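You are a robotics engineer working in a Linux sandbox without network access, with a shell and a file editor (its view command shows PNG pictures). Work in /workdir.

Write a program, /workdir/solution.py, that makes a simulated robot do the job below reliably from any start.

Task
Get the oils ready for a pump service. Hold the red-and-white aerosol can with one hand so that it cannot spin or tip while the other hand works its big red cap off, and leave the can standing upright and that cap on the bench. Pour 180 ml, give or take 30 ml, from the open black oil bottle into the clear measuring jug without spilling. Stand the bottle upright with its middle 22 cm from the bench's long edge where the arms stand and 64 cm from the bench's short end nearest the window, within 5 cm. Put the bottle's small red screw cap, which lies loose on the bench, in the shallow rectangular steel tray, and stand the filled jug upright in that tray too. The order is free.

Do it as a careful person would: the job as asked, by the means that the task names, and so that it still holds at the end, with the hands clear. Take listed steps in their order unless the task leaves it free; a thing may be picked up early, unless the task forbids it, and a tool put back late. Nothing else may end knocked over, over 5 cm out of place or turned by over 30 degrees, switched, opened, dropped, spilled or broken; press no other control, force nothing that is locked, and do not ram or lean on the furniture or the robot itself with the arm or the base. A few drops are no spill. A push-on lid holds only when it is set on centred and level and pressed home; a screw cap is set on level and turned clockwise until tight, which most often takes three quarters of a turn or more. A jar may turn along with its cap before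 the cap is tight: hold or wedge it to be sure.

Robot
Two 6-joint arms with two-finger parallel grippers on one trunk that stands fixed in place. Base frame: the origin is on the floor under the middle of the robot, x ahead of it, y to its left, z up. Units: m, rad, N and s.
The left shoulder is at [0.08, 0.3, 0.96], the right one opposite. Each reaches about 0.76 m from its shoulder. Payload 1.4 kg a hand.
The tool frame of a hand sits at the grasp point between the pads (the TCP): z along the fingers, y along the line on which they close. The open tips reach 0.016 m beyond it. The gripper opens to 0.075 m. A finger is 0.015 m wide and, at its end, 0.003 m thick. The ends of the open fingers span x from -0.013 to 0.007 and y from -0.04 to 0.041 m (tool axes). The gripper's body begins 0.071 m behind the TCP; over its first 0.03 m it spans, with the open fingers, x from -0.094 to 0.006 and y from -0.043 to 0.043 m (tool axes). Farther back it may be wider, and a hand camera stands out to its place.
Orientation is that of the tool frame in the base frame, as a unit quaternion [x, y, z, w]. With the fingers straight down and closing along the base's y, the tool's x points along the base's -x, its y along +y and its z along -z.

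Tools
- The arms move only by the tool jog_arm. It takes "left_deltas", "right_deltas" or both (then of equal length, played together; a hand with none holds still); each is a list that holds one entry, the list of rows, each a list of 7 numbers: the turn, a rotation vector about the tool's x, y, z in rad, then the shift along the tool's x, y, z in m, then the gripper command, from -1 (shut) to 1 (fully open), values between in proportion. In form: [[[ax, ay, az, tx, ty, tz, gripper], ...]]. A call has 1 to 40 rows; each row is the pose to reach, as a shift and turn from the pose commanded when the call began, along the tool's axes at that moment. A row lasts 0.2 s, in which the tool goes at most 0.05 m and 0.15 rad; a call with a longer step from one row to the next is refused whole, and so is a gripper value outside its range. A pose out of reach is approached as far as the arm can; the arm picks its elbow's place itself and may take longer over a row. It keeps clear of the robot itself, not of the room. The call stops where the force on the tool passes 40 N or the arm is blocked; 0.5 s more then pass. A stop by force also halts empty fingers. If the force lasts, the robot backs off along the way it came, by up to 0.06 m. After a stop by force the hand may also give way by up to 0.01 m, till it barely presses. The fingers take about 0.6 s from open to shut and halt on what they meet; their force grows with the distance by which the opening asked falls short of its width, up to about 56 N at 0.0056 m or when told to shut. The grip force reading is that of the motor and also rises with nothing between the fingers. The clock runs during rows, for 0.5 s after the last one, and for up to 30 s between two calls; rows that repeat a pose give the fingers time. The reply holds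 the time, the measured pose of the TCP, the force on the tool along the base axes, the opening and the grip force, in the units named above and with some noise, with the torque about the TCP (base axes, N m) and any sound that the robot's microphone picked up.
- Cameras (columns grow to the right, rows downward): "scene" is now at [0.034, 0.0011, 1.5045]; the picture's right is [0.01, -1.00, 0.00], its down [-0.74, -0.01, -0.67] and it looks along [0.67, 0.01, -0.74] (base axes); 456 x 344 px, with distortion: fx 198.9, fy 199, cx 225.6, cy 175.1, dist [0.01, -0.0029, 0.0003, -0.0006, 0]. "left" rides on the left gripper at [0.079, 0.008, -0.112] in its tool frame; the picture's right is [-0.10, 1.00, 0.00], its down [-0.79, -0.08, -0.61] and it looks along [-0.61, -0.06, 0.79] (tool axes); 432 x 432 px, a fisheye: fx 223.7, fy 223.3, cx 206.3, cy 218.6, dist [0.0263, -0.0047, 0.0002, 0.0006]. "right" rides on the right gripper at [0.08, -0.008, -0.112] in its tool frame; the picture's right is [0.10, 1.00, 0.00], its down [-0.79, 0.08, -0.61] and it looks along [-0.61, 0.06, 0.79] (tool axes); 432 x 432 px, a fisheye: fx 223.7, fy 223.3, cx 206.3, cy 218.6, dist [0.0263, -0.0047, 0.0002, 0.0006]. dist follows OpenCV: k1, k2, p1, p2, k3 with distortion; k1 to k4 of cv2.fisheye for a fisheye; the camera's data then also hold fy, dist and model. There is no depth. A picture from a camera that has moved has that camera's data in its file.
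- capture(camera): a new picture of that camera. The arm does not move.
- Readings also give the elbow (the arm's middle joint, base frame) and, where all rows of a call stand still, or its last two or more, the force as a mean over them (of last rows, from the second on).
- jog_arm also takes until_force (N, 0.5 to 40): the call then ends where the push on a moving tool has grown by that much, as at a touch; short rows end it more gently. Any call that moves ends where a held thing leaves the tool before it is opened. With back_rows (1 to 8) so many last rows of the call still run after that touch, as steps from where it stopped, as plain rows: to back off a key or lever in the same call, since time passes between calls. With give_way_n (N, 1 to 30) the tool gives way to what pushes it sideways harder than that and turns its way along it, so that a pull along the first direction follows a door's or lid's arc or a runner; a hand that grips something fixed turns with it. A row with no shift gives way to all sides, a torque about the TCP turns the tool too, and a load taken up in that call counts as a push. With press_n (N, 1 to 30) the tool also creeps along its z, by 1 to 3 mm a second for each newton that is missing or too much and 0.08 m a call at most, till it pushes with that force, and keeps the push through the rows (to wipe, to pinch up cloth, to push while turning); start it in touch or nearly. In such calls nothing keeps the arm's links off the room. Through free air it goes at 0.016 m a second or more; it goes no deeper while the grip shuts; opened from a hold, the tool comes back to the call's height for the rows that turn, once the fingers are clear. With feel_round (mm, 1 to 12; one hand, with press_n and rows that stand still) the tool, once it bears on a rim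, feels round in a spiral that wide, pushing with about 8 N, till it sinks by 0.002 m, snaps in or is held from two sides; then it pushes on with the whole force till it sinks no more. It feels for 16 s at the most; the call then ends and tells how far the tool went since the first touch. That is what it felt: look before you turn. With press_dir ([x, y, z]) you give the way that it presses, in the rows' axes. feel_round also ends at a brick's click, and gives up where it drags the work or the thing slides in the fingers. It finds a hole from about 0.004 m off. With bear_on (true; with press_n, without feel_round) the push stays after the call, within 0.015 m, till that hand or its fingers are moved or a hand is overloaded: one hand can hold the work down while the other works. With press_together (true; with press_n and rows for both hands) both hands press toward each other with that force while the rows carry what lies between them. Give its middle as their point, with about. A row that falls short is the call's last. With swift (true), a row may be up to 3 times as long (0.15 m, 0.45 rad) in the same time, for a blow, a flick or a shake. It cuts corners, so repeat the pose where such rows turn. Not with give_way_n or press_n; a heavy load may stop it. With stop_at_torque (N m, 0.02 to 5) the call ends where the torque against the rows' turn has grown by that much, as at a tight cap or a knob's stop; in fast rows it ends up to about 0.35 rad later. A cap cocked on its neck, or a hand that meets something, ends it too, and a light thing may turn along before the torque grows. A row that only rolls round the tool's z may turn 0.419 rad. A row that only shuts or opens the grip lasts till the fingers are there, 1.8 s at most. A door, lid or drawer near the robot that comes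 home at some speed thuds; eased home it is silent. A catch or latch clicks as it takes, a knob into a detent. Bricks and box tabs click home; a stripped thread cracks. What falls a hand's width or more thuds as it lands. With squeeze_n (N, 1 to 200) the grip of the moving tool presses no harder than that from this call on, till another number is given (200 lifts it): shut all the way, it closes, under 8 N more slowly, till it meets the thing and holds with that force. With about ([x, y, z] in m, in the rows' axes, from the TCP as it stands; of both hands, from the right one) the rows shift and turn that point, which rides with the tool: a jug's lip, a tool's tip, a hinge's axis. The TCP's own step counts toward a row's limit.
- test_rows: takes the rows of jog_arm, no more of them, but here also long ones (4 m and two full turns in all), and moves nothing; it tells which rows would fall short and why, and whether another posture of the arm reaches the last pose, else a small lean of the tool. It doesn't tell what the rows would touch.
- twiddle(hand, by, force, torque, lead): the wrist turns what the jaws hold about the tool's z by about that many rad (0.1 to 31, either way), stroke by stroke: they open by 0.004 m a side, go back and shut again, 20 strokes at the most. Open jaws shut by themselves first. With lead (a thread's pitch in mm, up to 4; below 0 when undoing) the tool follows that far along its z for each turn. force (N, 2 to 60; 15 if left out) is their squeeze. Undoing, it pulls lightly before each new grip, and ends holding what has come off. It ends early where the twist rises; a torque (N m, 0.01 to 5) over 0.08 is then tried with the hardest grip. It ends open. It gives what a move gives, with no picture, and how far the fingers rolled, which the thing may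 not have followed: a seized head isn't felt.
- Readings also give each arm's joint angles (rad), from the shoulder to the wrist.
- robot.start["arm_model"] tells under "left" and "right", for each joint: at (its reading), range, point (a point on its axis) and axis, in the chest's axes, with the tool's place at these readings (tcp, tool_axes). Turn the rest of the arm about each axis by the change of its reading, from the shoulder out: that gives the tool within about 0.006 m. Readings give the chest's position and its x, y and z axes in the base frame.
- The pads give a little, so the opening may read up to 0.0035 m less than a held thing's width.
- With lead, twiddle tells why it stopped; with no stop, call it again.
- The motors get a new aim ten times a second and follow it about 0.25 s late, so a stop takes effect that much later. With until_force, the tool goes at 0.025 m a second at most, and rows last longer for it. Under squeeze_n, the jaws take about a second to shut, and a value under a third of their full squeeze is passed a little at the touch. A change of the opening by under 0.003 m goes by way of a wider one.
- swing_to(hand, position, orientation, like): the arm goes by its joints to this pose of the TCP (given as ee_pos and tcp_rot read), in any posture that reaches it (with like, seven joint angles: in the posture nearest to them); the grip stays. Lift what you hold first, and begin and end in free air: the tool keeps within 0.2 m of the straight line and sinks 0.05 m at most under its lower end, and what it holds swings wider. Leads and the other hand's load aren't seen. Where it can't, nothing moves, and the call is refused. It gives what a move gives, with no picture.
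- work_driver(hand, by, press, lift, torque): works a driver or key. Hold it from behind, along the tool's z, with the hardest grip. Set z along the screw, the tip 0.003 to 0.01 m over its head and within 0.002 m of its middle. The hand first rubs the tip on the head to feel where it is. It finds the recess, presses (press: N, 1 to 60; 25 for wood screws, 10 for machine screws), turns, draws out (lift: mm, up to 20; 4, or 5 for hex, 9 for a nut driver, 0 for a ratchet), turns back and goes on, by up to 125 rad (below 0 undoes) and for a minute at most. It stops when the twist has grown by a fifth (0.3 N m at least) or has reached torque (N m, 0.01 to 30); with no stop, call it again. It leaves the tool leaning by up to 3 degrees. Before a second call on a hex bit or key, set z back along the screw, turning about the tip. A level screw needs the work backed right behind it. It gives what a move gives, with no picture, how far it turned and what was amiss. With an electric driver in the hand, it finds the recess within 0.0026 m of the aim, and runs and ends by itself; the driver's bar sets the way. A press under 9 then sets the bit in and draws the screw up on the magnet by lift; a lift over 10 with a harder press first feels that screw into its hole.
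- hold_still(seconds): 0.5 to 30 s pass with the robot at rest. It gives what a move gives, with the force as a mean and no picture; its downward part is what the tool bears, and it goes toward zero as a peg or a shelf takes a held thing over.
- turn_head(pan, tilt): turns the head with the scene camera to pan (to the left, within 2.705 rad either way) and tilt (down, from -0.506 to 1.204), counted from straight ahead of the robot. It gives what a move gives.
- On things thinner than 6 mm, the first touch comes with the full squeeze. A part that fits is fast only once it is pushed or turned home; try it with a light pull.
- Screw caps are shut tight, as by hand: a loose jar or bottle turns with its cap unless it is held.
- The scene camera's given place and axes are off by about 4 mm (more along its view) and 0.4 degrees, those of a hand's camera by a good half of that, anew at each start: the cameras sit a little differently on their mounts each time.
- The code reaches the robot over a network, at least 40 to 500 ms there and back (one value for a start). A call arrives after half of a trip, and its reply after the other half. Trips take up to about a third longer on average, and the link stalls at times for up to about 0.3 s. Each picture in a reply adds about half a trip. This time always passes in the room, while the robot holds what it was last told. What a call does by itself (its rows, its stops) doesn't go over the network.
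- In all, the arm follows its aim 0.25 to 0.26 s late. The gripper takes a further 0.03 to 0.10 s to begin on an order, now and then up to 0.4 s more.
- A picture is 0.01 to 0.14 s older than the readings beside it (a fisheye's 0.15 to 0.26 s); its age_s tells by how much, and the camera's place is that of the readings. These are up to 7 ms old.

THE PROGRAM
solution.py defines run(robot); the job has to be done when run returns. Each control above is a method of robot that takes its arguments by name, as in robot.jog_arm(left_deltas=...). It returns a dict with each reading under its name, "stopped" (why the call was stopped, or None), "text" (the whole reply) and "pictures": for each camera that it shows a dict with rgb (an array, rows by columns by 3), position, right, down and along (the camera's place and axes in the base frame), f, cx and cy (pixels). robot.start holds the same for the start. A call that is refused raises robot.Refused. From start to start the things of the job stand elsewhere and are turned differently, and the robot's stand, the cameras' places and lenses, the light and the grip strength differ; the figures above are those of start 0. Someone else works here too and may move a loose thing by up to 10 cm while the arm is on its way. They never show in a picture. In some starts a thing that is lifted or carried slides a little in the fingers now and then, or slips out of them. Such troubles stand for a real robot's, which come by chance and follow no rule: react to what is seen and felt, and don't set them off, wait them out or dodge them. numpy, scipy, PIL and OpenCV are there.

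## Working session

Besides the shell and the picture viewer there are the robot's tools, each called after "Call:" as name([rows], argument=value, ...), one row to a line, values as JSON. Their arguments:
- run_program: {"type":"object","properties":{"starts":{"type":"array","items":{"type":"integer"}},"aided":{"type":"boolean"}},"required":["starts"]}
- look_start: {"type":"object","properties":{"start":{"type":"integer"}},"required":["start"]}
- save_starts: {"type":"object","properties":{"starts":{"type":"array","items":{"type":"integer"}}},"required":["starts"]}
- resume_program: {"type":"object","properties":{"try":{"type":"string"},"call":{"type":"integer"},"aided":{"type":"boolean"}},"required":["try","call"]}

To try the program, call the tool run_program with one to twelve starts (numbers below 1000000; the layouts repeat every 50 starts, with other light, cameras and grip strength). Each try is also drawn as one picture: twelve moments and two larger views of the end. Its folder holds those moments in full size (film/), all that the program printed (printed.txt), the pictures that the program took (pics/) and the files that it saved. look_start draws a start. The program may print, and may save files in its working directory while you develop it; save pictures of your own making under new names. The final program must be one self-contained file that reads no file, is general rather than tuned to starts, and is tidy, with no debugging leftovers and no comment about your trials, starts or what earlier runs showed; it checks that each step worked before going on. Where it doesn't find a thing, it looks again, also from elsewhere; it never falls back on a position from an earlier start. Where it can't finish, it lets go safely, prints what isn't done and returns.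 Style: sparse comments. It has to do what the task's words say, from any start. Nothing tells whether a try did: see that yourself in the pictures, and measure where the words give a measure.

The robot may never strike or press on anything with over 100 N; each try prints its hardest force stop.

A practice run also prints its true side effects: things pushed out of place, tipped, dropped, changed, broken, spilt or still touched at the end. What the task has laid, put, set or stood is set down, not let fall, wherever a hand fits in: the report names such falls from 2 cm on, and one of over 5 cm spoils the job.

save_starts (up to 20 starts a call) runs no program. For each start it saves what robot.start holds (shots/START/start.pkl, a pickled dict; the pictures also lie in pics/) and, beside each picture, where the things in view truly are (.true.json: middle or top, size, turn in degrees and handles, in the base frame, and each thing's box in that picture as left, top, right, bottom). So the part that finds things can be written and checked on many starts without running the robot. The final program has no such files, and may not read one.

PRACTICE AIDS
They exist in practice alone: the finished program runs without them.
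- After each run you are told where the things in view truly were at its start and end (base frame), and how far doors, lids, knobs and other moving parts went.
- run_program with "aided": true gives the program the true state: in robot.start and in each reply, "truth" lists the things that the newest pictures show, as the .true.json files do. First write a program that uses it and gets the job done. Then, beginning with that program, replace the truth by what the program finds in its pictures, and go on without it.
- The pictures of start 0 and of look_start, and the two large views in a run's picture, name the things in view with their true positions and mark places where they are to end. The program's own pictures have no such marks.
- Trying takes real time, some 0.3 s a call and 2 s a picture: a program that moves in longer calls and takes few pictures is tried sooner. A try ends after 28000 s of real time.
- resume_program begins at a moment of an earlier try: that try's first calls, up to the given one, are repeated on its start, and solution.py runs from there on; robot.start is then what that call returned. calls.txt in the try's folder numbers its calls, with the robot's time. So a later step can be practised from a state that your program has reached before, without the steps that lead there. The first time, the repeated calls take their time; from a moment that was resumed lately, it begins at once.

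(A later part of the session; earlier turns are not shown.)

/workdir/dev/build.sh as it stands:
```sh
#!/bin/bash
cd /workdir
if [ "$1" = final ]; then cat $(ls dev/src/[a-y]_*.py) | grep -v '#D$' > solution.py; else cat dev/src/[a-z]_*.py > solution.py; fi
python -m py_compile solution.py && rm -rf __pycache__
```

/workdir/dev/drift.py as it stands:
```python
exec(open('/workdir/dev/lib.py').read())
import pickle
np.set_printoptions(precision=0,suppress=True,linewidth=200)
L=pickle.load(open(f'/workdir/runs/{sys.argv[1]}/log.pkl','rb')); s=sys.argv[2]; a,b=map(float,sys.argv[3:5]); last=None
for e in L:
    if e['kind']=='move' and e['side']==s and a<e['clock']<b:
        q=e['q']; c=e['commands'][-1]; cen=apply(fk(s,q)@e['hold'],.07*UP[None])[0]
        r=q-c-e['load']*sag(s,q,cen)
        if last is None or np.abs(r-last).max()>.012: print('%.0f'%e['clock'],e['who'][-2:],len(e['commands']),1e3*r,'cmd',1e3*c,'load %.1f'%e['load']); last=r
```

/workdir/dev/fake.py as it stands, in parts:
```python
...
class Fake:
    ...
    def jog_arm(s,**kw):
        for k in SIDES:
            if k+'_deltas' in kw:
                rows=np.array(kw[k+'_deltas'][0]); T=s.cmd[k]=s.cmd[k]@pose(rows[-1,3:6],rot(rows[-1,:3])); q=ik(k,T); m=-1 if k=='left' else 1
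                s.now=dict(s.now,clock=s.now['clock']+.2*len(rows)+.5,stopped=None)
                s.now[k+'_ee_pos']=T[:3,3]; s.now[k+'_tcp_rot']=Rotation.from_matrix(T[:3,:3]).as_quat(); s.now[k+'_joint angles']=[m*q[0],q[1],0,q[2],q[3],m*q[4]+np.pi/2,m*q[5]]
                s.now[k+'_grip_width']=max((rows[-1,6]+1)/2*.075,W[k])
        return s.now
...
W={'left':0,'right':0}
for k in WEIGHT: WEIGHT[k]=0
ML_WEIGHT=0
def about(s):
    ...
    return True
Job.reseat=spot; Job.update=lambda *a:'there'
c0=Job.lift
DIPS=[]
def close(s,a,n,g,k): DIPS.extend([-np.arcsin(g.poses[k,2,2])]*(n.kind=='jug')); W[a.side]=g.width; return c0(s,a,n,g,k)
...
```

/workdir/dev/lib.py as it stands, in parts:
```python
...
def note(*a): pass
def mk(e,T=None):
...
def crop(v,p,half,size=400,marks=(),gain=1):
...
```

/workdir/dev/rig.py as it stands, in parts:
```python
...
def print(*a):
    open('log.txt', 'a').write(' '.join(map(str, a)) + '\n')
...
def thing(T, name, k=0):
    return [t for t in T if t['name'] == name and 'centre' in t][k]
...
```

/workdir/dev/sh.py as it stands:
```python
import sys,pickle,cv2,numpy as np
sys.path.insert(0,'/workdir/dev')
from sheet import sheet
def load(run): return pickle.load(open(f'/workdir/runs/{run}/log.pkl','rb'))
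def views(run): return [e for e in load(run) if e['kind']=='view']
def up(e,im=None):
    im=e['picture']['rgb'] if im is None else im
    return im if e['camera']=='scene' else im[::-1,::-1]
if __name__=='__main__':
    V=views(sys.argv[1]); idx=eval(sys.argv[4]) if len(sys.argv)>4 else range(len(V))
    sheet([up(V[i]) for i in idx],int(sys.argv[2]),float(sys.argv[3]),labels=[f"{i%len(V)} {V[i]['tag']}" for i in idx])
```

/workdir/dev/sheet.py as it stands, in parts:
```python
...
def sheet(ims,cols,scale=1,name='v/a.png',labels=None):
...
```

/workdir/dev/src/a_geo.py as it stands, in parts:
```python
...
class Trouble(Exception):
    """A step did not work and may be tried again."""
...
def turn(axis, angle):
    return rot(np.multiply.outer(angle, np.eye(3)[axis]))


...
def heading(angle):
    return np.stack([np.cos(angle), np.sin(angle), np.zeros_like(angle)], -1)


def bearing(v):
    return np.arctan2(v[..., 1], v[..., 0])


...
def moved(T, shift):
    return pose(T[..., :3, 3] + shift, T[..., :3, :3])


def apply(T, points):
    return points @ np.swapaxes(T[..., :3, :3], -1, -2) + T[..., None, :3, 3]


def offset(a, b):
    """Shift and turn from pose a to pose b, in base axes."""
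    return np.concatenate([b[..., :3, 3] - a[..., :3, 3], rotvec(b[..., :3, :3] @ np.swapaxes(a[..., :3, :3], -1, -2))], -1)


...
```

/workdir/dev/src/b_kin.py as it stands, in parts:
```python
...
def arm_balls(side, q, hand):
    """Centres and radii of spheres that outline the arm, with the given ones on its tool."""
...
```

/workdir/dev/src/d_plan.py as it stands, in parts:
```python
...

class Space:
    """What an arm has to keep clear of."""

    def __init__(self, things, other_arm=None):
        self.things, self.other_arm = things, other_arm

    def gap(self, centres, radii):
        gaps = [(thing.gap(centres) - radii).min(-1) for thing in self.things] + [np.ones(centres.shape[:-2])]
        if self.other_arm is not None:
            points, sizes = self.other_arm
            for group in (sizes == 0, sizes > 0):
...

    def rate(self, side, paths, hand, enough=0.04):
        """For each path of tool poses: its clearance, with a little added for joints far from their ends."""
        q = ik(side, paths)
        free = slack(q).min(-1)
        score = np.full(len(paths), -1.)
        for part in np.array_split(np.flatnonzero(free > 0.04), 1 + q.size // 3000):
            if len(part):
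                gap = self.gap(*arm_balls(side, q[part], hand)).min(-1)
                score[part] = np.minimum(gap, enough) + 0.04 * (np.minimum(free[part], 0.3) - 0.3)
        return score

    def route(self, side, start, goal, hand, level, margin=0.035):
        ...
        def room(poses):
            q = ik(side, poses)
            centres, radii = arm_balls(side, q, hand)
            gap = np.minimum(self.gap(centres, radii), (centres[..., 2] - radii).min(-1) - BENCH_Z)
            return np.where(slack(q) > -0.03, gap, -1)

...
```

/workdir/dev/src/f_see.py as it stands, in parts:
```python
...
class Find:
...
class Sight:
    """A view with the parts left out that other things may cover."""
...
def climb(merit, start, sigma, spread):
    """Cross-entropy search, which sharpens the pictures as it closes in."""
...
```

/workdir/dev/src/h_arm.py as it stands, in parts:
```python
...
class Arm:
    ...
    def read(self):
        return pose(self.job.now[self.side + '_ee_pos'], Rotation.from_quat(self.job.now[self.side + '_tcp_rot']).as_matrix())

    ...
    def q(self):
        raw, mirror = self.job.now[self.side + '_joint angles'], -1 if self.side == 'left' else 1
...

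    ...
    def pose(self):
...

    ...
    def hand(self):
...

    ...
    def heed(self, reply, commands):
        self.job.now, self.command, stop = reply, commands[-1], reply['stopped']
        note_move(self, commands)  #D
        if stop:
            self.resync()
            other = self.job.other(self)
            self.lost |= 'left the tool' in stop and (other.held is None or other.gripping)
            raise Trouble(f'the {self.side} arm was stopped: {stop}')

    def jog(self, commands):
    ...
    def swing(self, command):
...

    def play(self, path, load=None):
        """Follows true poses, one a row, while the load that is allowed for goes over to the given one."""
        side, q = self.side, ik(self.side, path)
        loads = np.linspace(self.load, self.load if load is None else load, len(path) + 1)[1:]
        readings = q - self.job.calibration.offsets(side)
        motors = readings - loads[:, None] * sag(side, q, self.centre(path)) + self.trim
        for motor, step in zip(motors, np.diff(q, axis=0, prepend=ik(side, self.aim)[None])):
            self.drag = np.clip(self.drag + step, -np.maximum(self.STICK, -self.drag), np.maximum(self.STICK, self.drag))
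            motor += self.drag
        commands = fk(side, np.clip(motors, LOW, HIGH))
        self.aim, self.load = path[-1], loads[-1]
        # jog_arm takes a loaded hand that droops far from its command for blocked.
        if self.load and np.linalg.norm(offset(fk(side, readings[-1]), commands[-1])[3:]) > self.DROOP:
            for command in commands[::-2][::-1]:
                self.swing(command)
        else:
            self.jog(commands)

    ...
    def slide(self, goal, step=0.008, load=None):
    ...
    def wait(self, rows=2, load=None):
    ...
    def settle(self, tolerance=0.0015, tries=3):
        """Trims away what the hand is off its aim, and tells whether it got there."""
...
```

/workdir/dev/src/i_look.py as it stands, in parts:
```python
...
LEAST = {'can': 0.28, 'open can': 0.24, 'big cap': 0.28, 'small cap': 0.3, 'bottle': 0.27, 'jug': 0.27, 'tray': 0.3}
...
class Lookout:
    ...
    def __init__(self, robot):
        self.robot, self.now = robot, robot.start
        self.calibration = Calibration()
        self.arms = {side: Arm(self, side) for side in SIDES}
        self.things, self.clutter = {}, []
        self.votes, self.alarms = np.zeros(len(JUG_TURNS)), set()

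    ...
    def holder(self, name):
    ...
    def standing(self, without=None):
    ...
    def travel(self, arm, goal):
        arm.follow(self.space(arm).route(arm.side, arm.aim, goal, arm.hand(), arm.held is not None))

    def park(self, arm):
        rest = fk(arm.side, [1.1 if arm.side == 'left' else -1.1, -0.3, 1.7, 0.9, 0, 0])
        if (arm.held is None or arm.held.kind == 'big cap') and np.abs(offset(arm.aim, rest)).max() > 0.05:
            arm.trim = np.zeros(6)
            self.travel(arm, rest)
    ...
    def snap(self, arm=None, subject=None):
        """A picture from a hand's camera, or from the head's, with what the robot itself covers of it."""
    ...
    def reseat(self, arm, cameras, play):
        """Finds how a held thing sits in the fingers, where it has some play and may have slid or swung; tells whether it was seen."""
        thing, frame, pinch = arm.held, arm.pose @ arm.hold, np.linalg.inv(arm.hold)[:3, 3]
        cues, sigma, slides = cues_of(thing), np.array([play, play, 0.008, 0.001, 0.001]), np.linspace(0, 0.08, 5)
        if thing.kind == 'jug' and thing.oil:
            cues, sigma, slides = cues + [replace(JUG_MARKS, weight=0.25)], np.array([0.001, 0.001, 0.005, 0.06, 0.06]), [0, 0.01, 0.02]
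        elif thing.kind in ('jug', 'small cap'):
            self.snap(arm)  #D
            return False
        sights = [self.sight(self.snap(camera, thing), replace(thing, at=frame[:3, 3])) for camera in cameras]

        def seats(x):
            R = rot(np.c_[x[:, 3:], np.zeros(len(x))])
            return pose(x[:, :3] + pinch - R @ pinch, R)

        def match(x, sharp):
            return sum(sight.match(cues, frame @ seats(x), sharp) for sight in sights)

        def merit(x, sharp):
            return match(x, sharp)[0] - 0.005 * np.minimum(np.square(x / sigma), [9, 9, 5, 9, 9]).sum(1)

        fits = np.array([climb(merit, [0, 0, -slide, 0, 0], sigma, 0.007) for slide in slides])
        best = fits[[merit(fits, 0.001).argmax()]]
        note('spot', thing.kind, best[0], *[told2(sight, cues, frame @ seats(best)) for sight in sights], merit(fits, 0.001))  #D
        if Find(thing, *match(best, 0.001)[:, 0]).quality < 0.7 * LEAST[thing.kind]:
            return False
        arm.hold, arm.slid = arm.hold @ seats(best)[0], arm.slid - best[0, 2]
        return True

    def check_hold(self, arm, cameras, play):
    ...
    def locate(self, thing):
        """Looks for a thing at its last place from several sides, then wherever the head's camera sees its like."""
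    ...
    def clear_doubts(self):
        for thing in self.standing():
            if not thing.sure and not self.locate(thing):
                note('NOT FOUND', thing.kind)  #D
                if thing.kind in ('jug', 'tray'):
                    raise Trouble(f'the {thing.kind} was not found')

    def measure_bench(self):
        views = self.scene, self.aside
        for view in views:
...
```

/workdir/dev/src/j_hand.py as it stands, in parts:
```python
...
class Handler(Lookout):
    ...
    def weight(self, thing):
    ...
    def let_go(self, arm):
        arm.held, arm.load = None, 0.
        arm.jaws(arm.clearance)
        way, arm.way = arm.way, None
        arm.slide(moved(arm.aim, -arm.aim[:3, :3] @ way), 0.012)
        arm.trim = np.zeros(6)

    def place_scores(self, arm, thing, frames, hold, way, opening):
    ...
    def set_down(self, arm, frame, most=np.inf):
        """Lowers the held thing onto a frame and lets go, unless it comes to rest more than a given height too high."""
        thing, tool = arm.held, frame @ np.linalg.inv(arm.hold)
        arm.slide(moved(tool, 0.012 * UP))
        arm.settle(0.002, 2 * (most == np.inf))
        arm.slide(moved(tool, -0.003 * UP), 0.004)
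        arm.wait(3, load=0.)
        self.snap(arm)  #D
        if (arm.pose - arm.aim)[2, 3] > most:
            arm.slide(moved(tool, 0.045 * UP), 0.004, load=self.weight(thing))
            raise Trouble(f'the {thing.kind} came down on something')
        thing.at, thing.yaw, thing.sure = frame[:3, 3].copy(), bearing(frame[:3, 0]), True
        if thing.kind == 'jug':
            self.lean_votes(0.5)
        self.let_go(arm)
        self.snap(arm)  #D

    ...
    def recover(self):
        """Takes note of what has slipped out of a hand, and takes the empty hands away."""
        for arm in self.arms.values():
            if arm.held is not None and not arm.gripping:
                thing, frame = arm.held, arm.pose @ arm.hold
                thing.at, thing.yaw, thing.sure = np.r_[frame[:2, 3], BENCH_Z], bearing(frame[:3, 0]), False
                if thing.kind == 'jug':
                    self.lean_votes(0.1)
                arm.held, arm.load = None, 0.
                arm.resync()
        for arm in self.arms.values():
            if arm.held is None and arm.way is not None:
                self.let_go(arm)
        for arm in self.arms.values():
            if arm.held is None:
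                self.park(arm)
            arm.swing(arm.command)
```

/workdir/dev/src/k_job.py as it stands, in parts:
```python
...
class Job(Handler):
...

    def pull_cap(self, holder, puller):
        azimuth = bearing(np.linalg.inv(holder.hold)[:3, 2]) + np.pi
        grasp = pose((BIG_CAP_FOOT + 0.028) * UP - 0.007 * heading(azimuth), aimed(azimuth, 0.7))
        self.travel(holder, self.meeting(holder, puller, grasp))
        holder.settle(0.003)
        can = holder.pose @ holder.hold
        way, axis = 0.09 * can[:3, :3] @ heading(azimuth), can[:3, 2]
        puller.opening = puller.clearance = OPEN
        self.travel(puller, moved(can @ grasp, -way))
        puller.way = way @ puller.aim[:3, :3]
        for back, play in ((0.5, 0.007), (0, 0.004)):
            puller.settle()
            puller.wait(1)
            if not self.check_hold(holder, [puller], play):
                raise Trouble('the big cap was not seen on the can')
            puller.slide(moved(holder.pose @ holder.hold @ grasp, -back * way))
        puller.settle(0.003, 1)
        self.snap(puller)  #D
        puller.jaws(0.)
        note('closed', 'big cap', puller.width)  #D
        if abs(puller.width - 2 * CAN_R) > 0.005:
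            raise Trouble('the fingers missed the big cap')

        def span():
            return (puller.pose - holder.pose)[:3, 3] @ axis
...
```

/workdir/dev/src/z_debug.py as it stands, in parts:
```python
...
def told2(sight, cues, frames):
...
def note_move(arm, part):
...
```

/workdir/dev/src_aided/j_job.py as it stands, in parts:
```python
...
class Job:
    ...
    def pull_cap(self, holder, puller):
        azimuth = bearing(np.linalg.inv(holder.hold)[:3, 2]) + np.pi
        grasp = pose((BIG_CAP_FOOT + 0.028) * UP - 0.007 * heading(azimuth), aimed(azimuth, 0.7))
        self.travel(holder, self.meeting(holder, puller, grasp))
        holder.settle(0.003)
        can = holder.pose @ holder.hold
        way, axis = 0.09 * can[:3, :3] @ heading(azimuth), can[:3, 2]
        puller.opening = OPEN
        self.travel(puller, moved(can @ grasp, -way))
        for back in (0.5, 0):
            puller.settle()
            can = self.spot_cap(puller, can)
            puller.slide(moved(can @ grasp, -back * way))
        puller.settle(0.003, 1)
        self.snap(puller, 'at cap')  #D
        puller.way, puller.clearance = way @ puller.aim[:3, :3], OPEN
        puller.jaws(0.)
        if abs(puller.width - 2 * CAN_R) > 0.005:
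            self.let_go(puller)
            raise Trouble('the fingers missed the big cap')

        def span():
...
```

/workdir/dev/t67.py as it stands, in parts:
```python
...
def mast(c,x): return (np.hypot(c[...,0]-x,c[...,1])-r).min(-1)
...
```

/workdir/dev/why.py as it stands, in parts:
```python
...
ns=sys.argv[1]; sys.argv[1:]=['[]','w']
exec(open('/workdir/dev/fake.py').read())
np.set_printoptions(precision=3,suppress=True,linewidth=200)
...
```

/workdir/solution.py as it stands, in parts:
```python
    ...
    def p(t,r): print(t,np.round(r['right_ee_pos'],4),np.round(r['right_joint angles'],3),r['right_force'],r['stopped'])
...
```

```bash
cd /workdir; export OMP_NUM_THREADS=1 OPENBLAS_NUM_THREADS=1
python - <<'E'
import sys; sys.path.insert(0,'dev'); from sub import sub
sub('d_plan.py','''class Space:
    """What an arm has to keep clear of."""
''','''OUT_OF_REACH = {side: [] for side in SIDES}


def body_gap(points):
    """The distance to the plate that the arms stand on, to their feet and to the head's mast."""
    x, y, z = np.moveaxis(points, -1, 0)
    plate = np.hypot(np.maximum(x - 0.17, 0), np.maximum(z - 0.88, 0)) + np.minimum(np.maximum(x - 0.17, z - 0.88), 0)
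    feet = np.sqrt((x - 0.06) ** 2 + (np.abs(y) - 0.3) ** 2 + np.maximum(z - 0.97, 0) ** 2) - 0.07
    return np.min([plate, feet, np.hypot(x + 0.05, y) - 0.06], 0)


class Space:
    """What an arm has to keep clear of."""
''')
sub('d_plan.py','''    def rate(self, side, paths, hand, enough=0.04):''','''    def clearance(self, side, q, centres, radii):
        gaps = [self.gap(centres, radii), (body_gap(centres) - radii)[..., 3:].min(-1)]
        return np.min(gaps + [0.3 * (np.abs(q - posture).max(-1) - 0.1) for posture in OUT_OF_REACH[side]], 0)

    def rate(self, side, paths, hand, enough=0.04):''')
sub('d_plan.py','''gap = self.gap(*arm_balls(side, q[part], hand)).min(-1)''','''gap = self.clearance(side, q[part], *arm_balls(side, q[part], hand)).min(-1)''')
sub('d_plan.py','''gap = np.minimum(self.gap(centres, radii), (centres''','''gap = np.minimum(self.clearance(side, q, centres, radii), (centres''')
sub('h_arm.py','''        note_move(self, commands)  #D
        if stop:
''','''        note_move(self, commands)  #D
        if not stop and 'out of reach' in reply['text']:
            note('SHORT', reply['text'][reply['text'].index('out of reach'):][:200], ik(self.side, self.pose))  #D
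            OUT_OF_REACH[self.side].append(ik(self.side, self.pose))
            stop = 'its aim is out of reach'
        if stop:
''')
sub('h_arm.py','''    def play(self, path, load=None):''','''    def anchor(self):
        """Sets the command anew, since rows count from one that the robot itself may have shifted."""
        self.swing(self.command)

    def play(self, path, load=None):''')
sub('i_look.py','''arm.hand(), arm.held is not None))
''','''arm.hand(), arm.held is not None))
        error = offset(arm.pose, arm.aim)
        if np.linalg.norm(error[:3]) > 0.018 or np.linalg.norm(error[3:]) > 0.06:
            note('DRIFT', error)  #D
            arm.anchor()
''')
sub('j_hand.py','''            arm.swing(arm.command)''','''            arm.anchor()''')
sub('j_hand.py','''        arm.slide(moved(arm.aim, -arm.aim[:3, :3] @ way), 0.012)
        arm.trim = np.zeros(6)
''','''        arm.aim = moved(arm.aim, np.clip((arm.pose - arm.aim)[2, 3], 0, 0.02) * UP)
        arm.slide(moved(arm.aim, -arm.aim[:3, :3] @ way), 0.012)
        arm.anchor()
        arm.trim = np.zeros(6)
''')
sub('j_hand.py','''        self.snap(arm)  #D
        if (arm.pose - arm.aim)[2, 3] > most:
            arm.slide(moved(tool, 0.045 * UP), 0.004, load=self.weight(thing))
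            raise Trouble(f'the {thing.kind} came down on something')
''','''        self.snap(arm)  #D
        # With its load no longer allowed for, the hand sinks below its aim unless the thing stands.
        while thing.kind != 'small cap' and (arm.aim - arm.pose)[2, 3] > 0.004 and (tool - arm.aim)[2, 3] < arm.slid + 0.02:
            note('DEEPER')  #D
            arm.slide(moved(arm.aim, -0.008 * UP), 0.004)
        if not -0.008 < (arm.pose - arm.aim)[2, 3] < most:
            arm.slide(moved(tool, 0.045 * UP), 0.004, load=self.weight(thing))
            raise Trouble(f'the {thing.kind} did not come to stand')
''')
sub('j_hand.py','''"""Lowers the held thing onto a frame and lets go, unless it comes to rest more than a given height too high."""''','''"""Lowers the held thing onto a frame and lets go once it stands, unless that is more than a given height too high."""''')
sub('i_look.py','''            return match(x, sharp)[0] - 0.005 * np.minimum(np.square(x / sigma), [9, 9, 5, 9, 9]).sum(1)

        fits = np.array([climb(merit, [0, 0, -slide, 0, 0], sigma, 0.007) for slide in slides])
''','''            slid = arm.slid - x[:, 2]
            beyond = np.abs(slid - np.clip(slid, -0.01, slides[-1] + 0.01))
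            return match(x, sharp)[0] - 0.005 * np.minimum(np.square(x / sigma), [9, 9, 5, 9, 9]).sum(1) - 20 * beyond

        starts = [0.] + [arm.slid - slide for slide in slides if abs(arm.slid - slide) > 0.005]
        fits = np.array([climb(merit, [0, 0, start, 0, 0], sigma, 0.007) for start in starts])
''')
sub('i_look.py','''        self.votes, self.alarms = np.zeros(len(JUG_TURNS)), set()''','''        self.votes, self.alarms, self.misses = np.zeros(len(JUG_TURNS)), set(), Counter()''')
sub('i_look.py','''        for thing in self.standing():
            if not thing.sure and not self.locate(thing):
                note('NOT FOUND', thing.kind)  #D
                if thing.kind in ('jug', 'tray'):
                    raise Trouble(f'the {thing.kind} was not found')
''','''        for thing in self.standing():
            needed = thing.kind in ('jug', 'tray')
            if not thing.sure and self.misses[thing] < 2 + 3 * needed:
                self.misses[thing] += not self.locate(thing)
                note(*['NOT FOUND', thing.kind] * (not thing.sure))  #D
            if needed and not thing.sure:
                raise Trouble(f'the {thing.kind} was not found')
''')
sub('k_job.py','''    def pull_cap(self, holder, puller):''','''    def sight_cap(self, holder, puller, play):
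        """The held can's frame, with its cap where the other hand's camera sees it."""
        sight, frame, cues = Sight(self.snap(puller)), holder.pose @ holder.hold, CUES['can'][:1]

        def merit(x, sharp):
            return sight.match(cues, moved(frame, x), sharp)[0] - 0.005 * np.square(x / play).sum(1)

        frame = moved(frame, climb(merit, np.zeros(3), [play] * 3, play))
        note('cap seen', (frame - holder.pose @ holder.hold)[:3, 3], told2(sight, cues, frame[None]))  #D
        if Find(holder.held, *sight.match(cues, frame[None], 0.001)[:, 0]).quality < LEAST['big cap']:
            raise Trouble('the big cap was not seen on the can')
        return frame

    def pull_cap(self, holder, puller):''')
sub('k_job.py','''        holder.settle(0.003)
        can = holder''','''        holder.settle(0.003)
        self.check_hold(holder, [holder], 0.003)
        can = holder''')
sub('k_job.py','''        for back, play in ((0.5, 0.007), (0, 0.004)):
            puller.settle()
            puller.wait(1)
            if not self.check_hold(holder, [puller], play):
                raise Trouble('the big cap was not seen on the can')
            puller.slide(moved(holder.pose @ holder.hold @ grasp, -back * way))
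''','''        for back in (0.5, 0):
            puller.settle()
            puller.wait(1)
            puller.slide(moved(self.sight_cap(holder, puller, 0.006) @ grasp, -back * way))
''')
E
cat dev/t63.py
```

```text
# puller's views of the held can
exec(open('/workdir/dev/lib.py').read())
tiles=[]
for run in sorted(p.split('/')[-1] for p in glob.glob('/workdir/runs/0[12][2-7]_*') if os.path.exists(p+'/log.pkl')):
    if run<'014': continue
    V=views(run); first=True
    for i,e in enumerate(V):
        c=e['camera']
        if c=='scene' or e['arms'][c]['held']: continue
        o=SIDES[c=='left']; a=e['arms'][o]
        if a['held']!='can' or 'can' not in e['seen'] or not ('spot' in e['tag'] or 'reseat' in e['tag']) or not first: continue
        first=False
        frame=fk(o,a['q'])@a['hold']; v=mk(e); t=e['seen']['can']
        d=np.linalg.norm(frame[:3,3]+.088*UP-v.eye)+.03
        s=Sight(v,[k for k in v.covers if np.linalg.norm(k.mean(0)-v.eye)<d])
        F=moved(frame,t[:3]-apply(frame,.081*UP[None])[0])
        print(run,i,[ '%.2f/%.2f'%tuple(s.evidence(k,F[None],.002)[:,0]) for k in CUES['can']],1e3*(F-frame)[:3,3])
        v.rgb=v.rgb*(.45+.55*s.free[...,None]); tiles.append(crop(v,apply(frame,.09*UP[None])[0],.125,250,[(CUES['can'],F,(0,255,255))]))
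        v2=mk(e); v2.rgb=np.repeat(255*redness(v2)[...,None],3,-1).astype('f4'); tiles.append(crop(v2,apply(frame,.09*UP[None])[0],.125,250))
sheet(tiles[-18:],6,1)
```

```bash
cd /workdir; export OMP_NUM_THREADS=1 OPENBLAS_NUM_THREADS=1; python - <<'E'
import sys; sys.path.insert(0,'dev'); from sub import sub
sub('j_hand.py',"while thing.kind != 'small cap' and (arm.aim","while (arm.aim")
E
cat > dev/t69.py <<'E'
exec(open('/workdir/dev/lib.py').read())
tiles=[]
for run in sorted(p.split('/')[-1] for p in glob.glob('/workdir/runs/0[12][2-7]_*') if os.path.exists(p+'/log.pkl')):
    if run<'014': continue
    V=views(run); n=0
    for i,e in enumerate(V):
        c=e['camera']
        if c=='scene' or e['arms'][c]['held']: continue
        o=SIDES[c=='left']; a=e['arms'][o]
        if a['held']!='can' or 'can' not in e['seen'] or not ('spot' in e['tag'] or 'reseat' in e['tag']) or n>1: continue
        n+=1
        frame=fk(o,a['q'])@a['hold']; v=mk(e); t=e['seen']['can']; s=Sight(v); cues=CUES['can'][:1]; play=.006
        x=climb(lambda x,sh:s.match(cues,moved(frame,x),sh)[0]-.005*np.square(x/play).sum(1),np.zeros(3),[play]*3,play)
        F=moved(frame,x); m=s.match(cues,F[None],.001)[:,0]
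        T=fk(c,e['arms'][c]['q'])
        print(run,i,'q %.2f share %.2f'%(Find(None,*m).quality,m[1]),'fit',1e3*x,'truth',1e3*(t[:3]-apply(frame,.081*UP[None])[0]),'fit in tool',1e3*x@T[:3,:3])
        tiles.append(crop(v,apply(frame,.14*UP[None])[0],.08,200,[(cues,F,(0,255,255))]))
sheet(tiles[-18:],6,1)
E
python dev/t69.py
```

```text
014_start0 17 q 0.49 share 0.65 fit [-7.9 -6.2  0.4] truth [-2.1  3.4 -0.1] fit in tool [-2.6 -8.1  5.4]
014_start0 18 q 0.43 share 0.65 fit [-5.9 -3.  -0.1] truth [-1.3  3.3 -0.3] fit in tool [-1.  -6.   2.7]
014_start1 17 q 0.37 share 0.65 fit [  2.3   5.1 -13. ] truth [  1.7  -4.3 -16.8] fit in tool [13.9  1.6  2.2]
014_start1 18 q 0.33 share 0.65 fit [ -0.5  -2.4 -13.7] truth [  1.5  -4.6 -16.4] fit in tool [10.3 -0.1  9.3]
015_start1 27 q 0.43 share 0.65 fit [ -7.7 -18.2   0.6] truth [ 5.4  1.6 -1.9] fit in tool [-10.5  -5.5  15.8]
015_start1 28 q 0.41 share 0.65 fit [ -5.9 -15.2   0.6] truth [ 6.3  1.5 -2.1] fit in tool [-8.9 -4.1 13. ]
015_start36 28 q 0.00 share 0.65 fit [ 0.6 -0.3  0.7] truth [  3.5 -24.2 -64.9] fit in tool [-0.8  0.5 -0.1]
015_start36 29 q 0.00 share 0.65 fit [ 0.3 -0.2  1.3] truth [  5.2 -23.2 -65.4] fit in tool [-1.3  0.2 -0.5]
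015_start52 28 q 0.51 share 0.65 fit [-1.4 -0.4 -0.3] truth [-6.6  5.1 -3.6] fit in tool [ 0.  -1.5  0.5]
015_start52 29 q 0.49 share 0.65 fit [0.1 2.7 0.1] truth [-6.8  5.9 -2.7] fit in tool [ 1.3  0.2 -2.3]
016_start36 45 q 0.51 share 0.65 fit [  0.3 -10.5  -2.8] truth [ 8.9 -3.9 -4. ] fit in tool [-3.1 -1.6 10.3]
016_start36 46 q 0.47 share 0.65 fit [-0.4  0.4 -1.2] truth [ 7.3  6.5 -0.7] fit in tool [ 1.3 -0.4  0.3]
016_start55 28 q 0.41 share 0.65 fit [ -6.   -3.8 -25.5] truth [  1.5 -13.6 -29.6] fit in tool [19.9 -5.9 16.4]
016_start55 38 q 0.48 share 0.65 fit [ -8.6 -13.1   0.7] truth [-1.3 -2.  -1.7] fit in tool [-7.2 -9.  10.7]
017_start21 29 q 0.46 share 0.65 fit [ -3.3 -15.9  -3.1] truth [ 5.7 -4.9 -5.3] fit in tool [-5.8 -1.4 15.4]
017_start21 30 q 0.43 share 0.65 fit [-2.2 -4.5  0.4] truth [ 4.3  3.5 -1.7] fit in tool [-2.8 -1.6  3.8]
017_start36 29 q 0.52 share 0.65 fit [  2.  -11.4  -1.4] truth [ 7.6 -5.3 -3. ] fit in tool [-4.9 -0.1 10.6]
017_start36 30 q 0.47 share 0.65 fit [ 0.6  2.4 -1. ] truth [ 6.7  6.9 -1.1] fit in tool [ 2.   1.1 -1.4]
022_start21 30 q 0.44 share 0.65 fit [ -1.4 -19.3  -6.6] truth [ 6.  -6.8 -8.7] fit in tool [-4.7  0.9 19.9]
022_start21 31 q 0.43 share 0.65 fit [ -1.1 -12.7  -2.2] truth [ 5.2 -2.6 -4.2] fit in tool [-4.8  0.4 12. ]
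022_start36 30 q 0.51 share 0.65 fit [  0.4 -12.9  -0.3] truth [ 7.5 -6.2 -2.5] fit in tool [-6.4 -2.  11.1]
022_start36 31 q 0.47 share 0.65 fit [-0.7 -0.9 -1.4] truth [ 6.8  4.7 -1.9] fit in tool [ 0.8 -0.8  1.4]
022_start4 17 q 0.50 share 0.65 fit [  1.4 -18.7   2.9] truth [-1.4 -3.5 -0.2] fit in tool [-10.    0.9  16.1]
022_start4 18 q 0.47 share 0.65 fit [ 0.8 -2.2  0.8] truth [-3.1 11.7 -2.2] fit in tool [-1.6  0.8  1.7]
```

View /workdir/v/a.png

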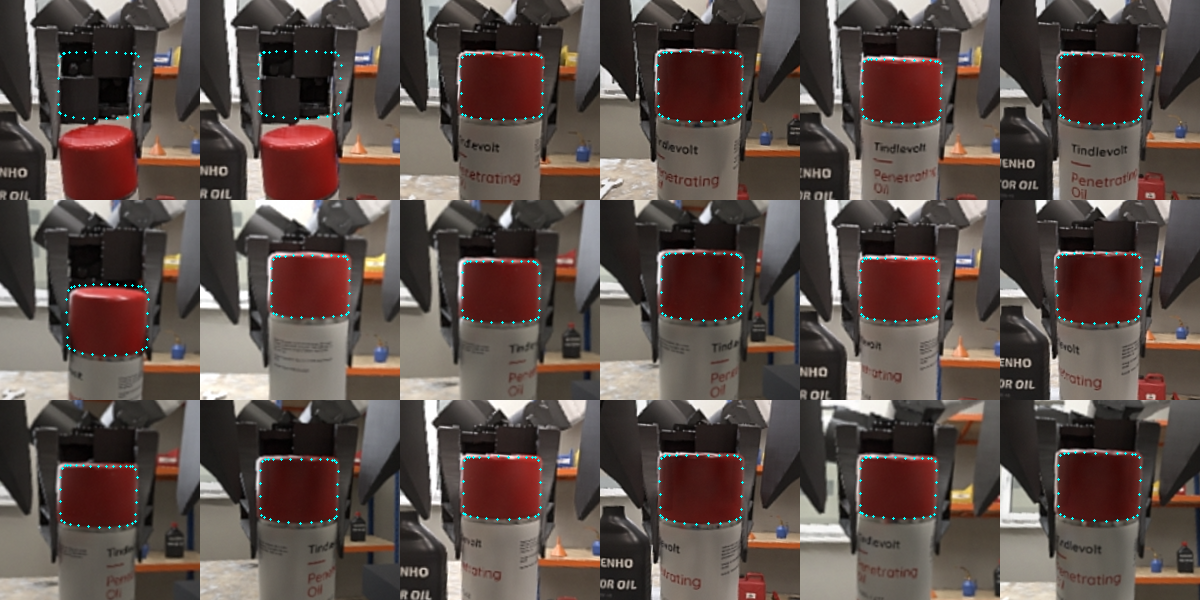

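```bash
cd /workdir; export OMP_NUM_THREADS=1 OPENBLAS_NUM_THREADS=1; python - <<'E'
import sys; sys.path.insert(0,'dev'); from sub import sub
sub('k_job.py','''    def sight_cap(self, holder, puller, play):
        """The held can's frame, with its cap where the other hand's camera sees it."""
        sight, frame, cues = Sight(self.snap(puller)), holder.pose @ holder.hold, CUES['can'][:1]

        def merit(x, sharp):
            return sight.match(cues, moved(frame, x), sharp)[0] - 0.005 * np.square(x / play).sum(1)

        frame = moved(frame, climb(merit, np.zeros(3), [play] * 3, play))
''','''    def sight_cap(self, holder, puller):
        """The held can's frame, with its cap where the other hand's camera sees it."""
        sight, frame, cues = Sight(self.snap(puller)), holder.pose @ holder.hold, CUES['can'][:1]
        play = (turn(2, bearing(puller.aim[:3, 2])) * [0.0025, 0.006, 0.006]).T

        def merit(x, sharp):
            return sight.match(cues, moved(frame, x @ play), sharp)[0] - 0.005 * dot(x, x)

        frame = moved(frame, climb(merit, np.zeros(3), np.ones(3), 0.006) @ play)
''')
sub('k_job.py','self.sight_cap(holder, puller, 0.006)','self.sight_cap(holder, puller)')
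s=open('dev/t69.py').read()
s=s.replace("x=climb(lambda x,sh:s.match(cues,moved(frame,x),sh)[0]-.005*np.square(x/play).sum(1),np.zeros(3),[play]*3,play)","P=(turn(2,bearing(fk(c,e['arms'][c]['q'])[:3,2]))*[.0025,.006,.006]).T; x=climb(lambda x,sh:s.match(cues,moved(frame,x@P),sh)[0]-.005*dot(x,x),np.zeros(3),np.ones(3),.006)@P")
open('dev/t69.py','w').write(s)
s=open('dev/fake.py').read()
s=s.replace("stopped=None)","stopped=None,text='')").replace("Job.reseat=spot;","Job.reseat=spot\ndef sc(s,h,p): W[p.side]=.065; return h.pose@h.hold\nJob.sight_cap=sc;")
open('dev/fake.py','w').write(s)
E
python dev/t69.py | cut -c1-95 | tail -14; dev/build.sh; (python dev/fake.py "range(0,20)" a q > /tmp/fa.txt 2>&1 &  python dev/fake.py "range(20,40)" b q > /tmp/fb.txt 2>&1; wait); cat /tmp/fa.txt /tmp/fb.txt
```

```text
016_start36 45 q 0.48 share 0.65 fit [-0.2 -7.6 -2.9] truth [ 8.9 -3.9 -4. ] fit in tool [-1.4 
016_start36 46 q 0.47 share 0.65 fit [-0.4  0.4 -1.2] truth [ 7.3  6.5 -0.7] fit in tool [ 1.3 
016_start55 28 q 0.40 share 0.65 fit [ -5.7  -1.8 -25.4] truth [  1.5 -13.6 -29.6] fit in tool 
016_start55 38 q 0.42 share 0.65 fit [-8.6 -7.5  0.5] truth [-1.3 -2.  -1.7] fit in tool [-4.1 
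017_start21 29 q 0.33 share 0.65 fit [ 1.8  1.3 -1.7] truth [ 5.7 -4.9 -5.3] fit in tool [ 2.3 
017_start21 30 q 0.42 share 0.65 fit [-1.9 -3.1  0.5] truth [ 4.3  3.5 -1.7] fit in tool [-2.1 
017_start36 29 q 0.47 share 0.65 fit [ 1.3 -7.5 -1.9] truth [ 7.6 -5.3 -3. ] fit in tool [-2.4 
017_start36 30 q 0.47 share 0.65 fit [ 0.6  2.  -1. ] truth [ 6.7  6.9 -1.1] fit in tool [ 1.8 
022_start21 30 q 0.35 share 0.65 fit [ 3.6 -0.6 -4.9] truth [ 6.  -6.8 -8.7] fit in tool [4.  3
022_start21 31 q 0.34 share 0.65 fit [ 3.1  1.1 -0.5] truth [ 5.2 -2.6 -4.2] fit in tool [ 1.2 
022_start36 30 q 0.44 share 0.65 fit [-0.3 -8.4 -0.3] truth [ 7.5 -6.2 -2.5] fit in tool [-4.  
022_start36 31 q 0.47 share 0.65 fit [-0.7 -0.7 -1.4] truth [ 6.8  4.7 -1.9] fit in tool [ 0.9 
022_start4 17 q 0.28 share 0.65 fit [-0.8 -0.3  1.5] truth [-1.4 -3.5 -0.2] fit in tool [-1.5 -
022_start4 18 q 0.47 share 0.65 fit [ 0.8 -1.6  0.8] truth [-3.1 11.7 -2.2] fit in tool [-1.3  
Traceback (most recent call last):
  File "/workdir/dev/fake.py", line 66, in <module>
    if len(sys.argv)>3 and not out[:-1] and not any(l[0]=='TROUBLE' and 'yet' not in l for l in L): _print(n,'ok%s'%('+y'*any('yet' in l for l in L)+'+r'*(sum(l[:3]==['closed','small','cap'] for l in L)-1)+'+j'*(sum(l[:2]==['closed','jug'] for l in L)-1)+''.join('(%.2f)'%d for d in DIPS if d<.7)),end='; ',flush=True); continue
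                                                ~~~^^^^^^^^^^^^^^^^^^^^^^^^^^^^^^^^^^^^^^^^^^^^^^^
  File "/workdir/dev/fake.py", line 66, in <genexpr>
    if len(sys.argv)>3 and not out[:-1] and not any(l[0]=='TROUBLE' and 'yet' not in l for l in L): _print(n,'ok%s'%('+y'*any('yet' in l for l in L)+'+r'*(sum(l[:3]==['closed','small','cap'] for l in L)-1)+'+j'*(sum(l[:2]==['closed','jug'] for l in L)-1)+''.join('(%.2f)'%d for d in DIPS if d<.7)),end='; ',flush=True); continue
                                                    ~^^^
IndexError: list index out of range
Traceback (most recent call last):
  File "/workdir/dev/fake.py", line 66, in <module>
    if len(sys.argv)>3 and not out[:-1] and not any(l[0]=='TROUBLE' and 'yet' not in l for l in L): _print(n,'ok%s'%('+y'*any('yet' in l for l in L)+'+r'*(sum(l[:3]==['closed','small','cap'] for l in L)-1)+'+j'*(sum(l[:2]==['closed','jug'] for l in L)-1)+''.join('(%.2f)'%d for d in DIPS if d<.7)),end='; ',flush=True); continue
                                                ~~~^^^^^^^^^^^^^^^^^^^^^^^^^^^^^^^^^^^^^^^^^^^^^^^
  File "/workdir/dev/fake.py", line 66, in <genexpr>
    if len(sys.argv)>3 and not out[:-1] and not any(l[0]=='TROUBLE' and 'yet' not in l for l in L): _print(n,'ok%s'%('+y'*any('yet' in l for l in L)+'+r'*(sum(l[:3]==['closed','small','cap'] for l in L)-1)+'+j'*(sum(l[:2]==['closed','jug'] for l in L)-1)+''.join('(%.2f)'%d for d in DIPS if d<.7)),end='; ',flush=True); continue
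                                                    ~^^^
IndexError: list index out of range
```

```bash
cd /workdir; export OMP_NUM_THREADS=1 OPENBLAS_NUM_THREADS=1; python - <<'E'
import sys; sys.path.insert(0,'dev'); from sub import sub
sub('k_job.py','''        play = (turn(2, bearing(puller.aim[:3, 2])) * [0.0025, 0.006, 0.006]).T

        def merit(x, sharp):
            return sight.match(cues, moved(frame, x @ play), sharp)[0] - 0.005 * dot(x, x)

        frame = moved(frame, climb(merit, np.zeros(3), np.ones(3), 0.006) @ play)
        note('cap seen', (frame - holder.pose @ holder.hold)[:3, 3], told2(sight, cues, frame[None]))  #D
        if Find(holder.held, *sight.match(cues, frame[None], 0.001)[:, 0]).quality < LEAST['big cap']:
            raise Trouble('the big cap was not seen on the can')
        return frame
''','''
        def merit(x, sharp):
            return sight.match(cues, moved(frame, x), sharp)[0] - 0.005 * dot(x, x) / 0.006 ** 2

        shift, ahead = climb(merit, np.zeros(3), [0.006] * 3, 0.006), heading(bearing(puller.aim[:3, 2]))
        note('cap seen', shift, told2(sight, cues, moved(frame, shift[None])))  #D
        if Find(holder.held, *sight.match(cues, moved(frame, shift[None]), 0.001)[:, 0]).quality < 0.8 * LEAST['big cap']:
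            raise Trouble('the big cap was not seen on the can')
        return moved(frame, shift - 0.6 * (shift @ ahead) * ahead)
''')
sub('k_job.py','''"""The held can's frame, with its cap where the other hand's camera sees it."""''','''"""The held can's frame, with its cap where the other hand's camera sees it; the distance is trusted less than the direction."""''')
sub('i_look.py',"note(*['NOT FOUND', thing.kind] * (not thing.sure))  #D","thing.sure or note('NOT FOUND', thing.kind)  #D")
E
dev/build.sh; (python dev/fake.py "range(0,20)" a q > /tmp/fa.txt 2>&1 &  python dev/fake.py "range(20,40)" b q > /tmp/fb.txt 2>&1; wait); cat /tmp/fa.txt /tmp/fb.txt
```

```text
0 ok; 1 ok; 2 ok; 3 ok; 4 ok+y+r; 5 ok; 6 ok; 7 ok; 8 ok; 9 ok; 10 ok; 11 ok; 12 ok; 13 ok; 14 ok; 15 ok; 16 ok+y; 17 ok; 18 ok; 19 ok; 20 ok+y; 21 ok; 22 ok; 23 ok; 24 ok+y+r; 25 ok+y; 26 ok; 27 ok+y; 
 28 5s 563 gsma:28 gsma:28 gsma:28 psma:8 gcan:34 gcan:34 m0.0:31 pope:40 pbig:28 gbot:11 gbot:40 gbot:40 pbot:32 gbot:31 gbot:31 ppla:109 pbot:11 gjug:40 gjug:40 pjug:17 !the_jug_did_not_come_to pjug:17 !the_jug_did_not_come_to pjug:17 !the_jug_did_not_come_to pjug:17 !the_jug_did_not_come_to pjug:17 !the_jug_did_not_come_to pjug:17 !the_jug_did_not_come_to pjug:40 Not done: standing the jug in the tray.
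29 ok+y+r; 30 ok; 
 31 6s 563 gsma:18 gsma:18 gsma:18 psma:5 gcan:34 gcan:34 m0.0:32 pope:39 pbig:25 gbot:11 gbot:40 gbot:40 pbot:38 gbot:33 gbot:33 ppla:109 pbot:25 gjug:40 gjug:40 pjug:17 !the_jug_did_not_come_to pjug:17 !the_jug_did_not_come_to pjug:17 !the_jug_did_not_come_to pjug:17 !the_jug_did_not_come_to pjug:17 !the_jug_did_not_come_to pjug:17 !the_jug_did_not_come_to pjug:40 Not done: standing the jug in the tray.
32 ok; 33 ok; 
 34 8s 602 gsma:12 !no_room_to_take_the_small gcan:34 gcan:34 m0.0:31 pope:40 pbig:33 gbot:11 gbot:40 gbot:40 pbot:40 gbot:37 gbot:37 ppla:110 pbot:40 gsma:12 gsma:12 gsma:12 gsma:12 psma:21 gsma:33 gsma:33 psma:9 gjug:40 gjug:40 pjug:17 !the_jug_did_not_come_to pjug:17 !the_jug_did_not_come_to pjug:17 !the_jug_did_not_come_to pjug:17 !the_jug_did_not_come_to pjug:17 !the_jug_did_not_come_to pjug:17 !the_jug_did_not_come_to pjug:40 Not done: standing the jug in the tray.
35 ok; 36 ok(0.62); 37 ok+y; 38 ok; 39 ok; 
```

```bash
cd /workdir; export OMP_NUM_THREADS=1 OPENBLAS_NUM_THREADS=1; sed -i 's/^ML_WEIGHT=0$/ML_WEIGHT=0; Arm.STICK=Arm.STICK*0.2/' dev/fake.py; python dev/fake.py "[28,31,34]" a q
dev/build.sh
```

```text
28 ok; 31 ok; 34 ok+y+r; 
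```

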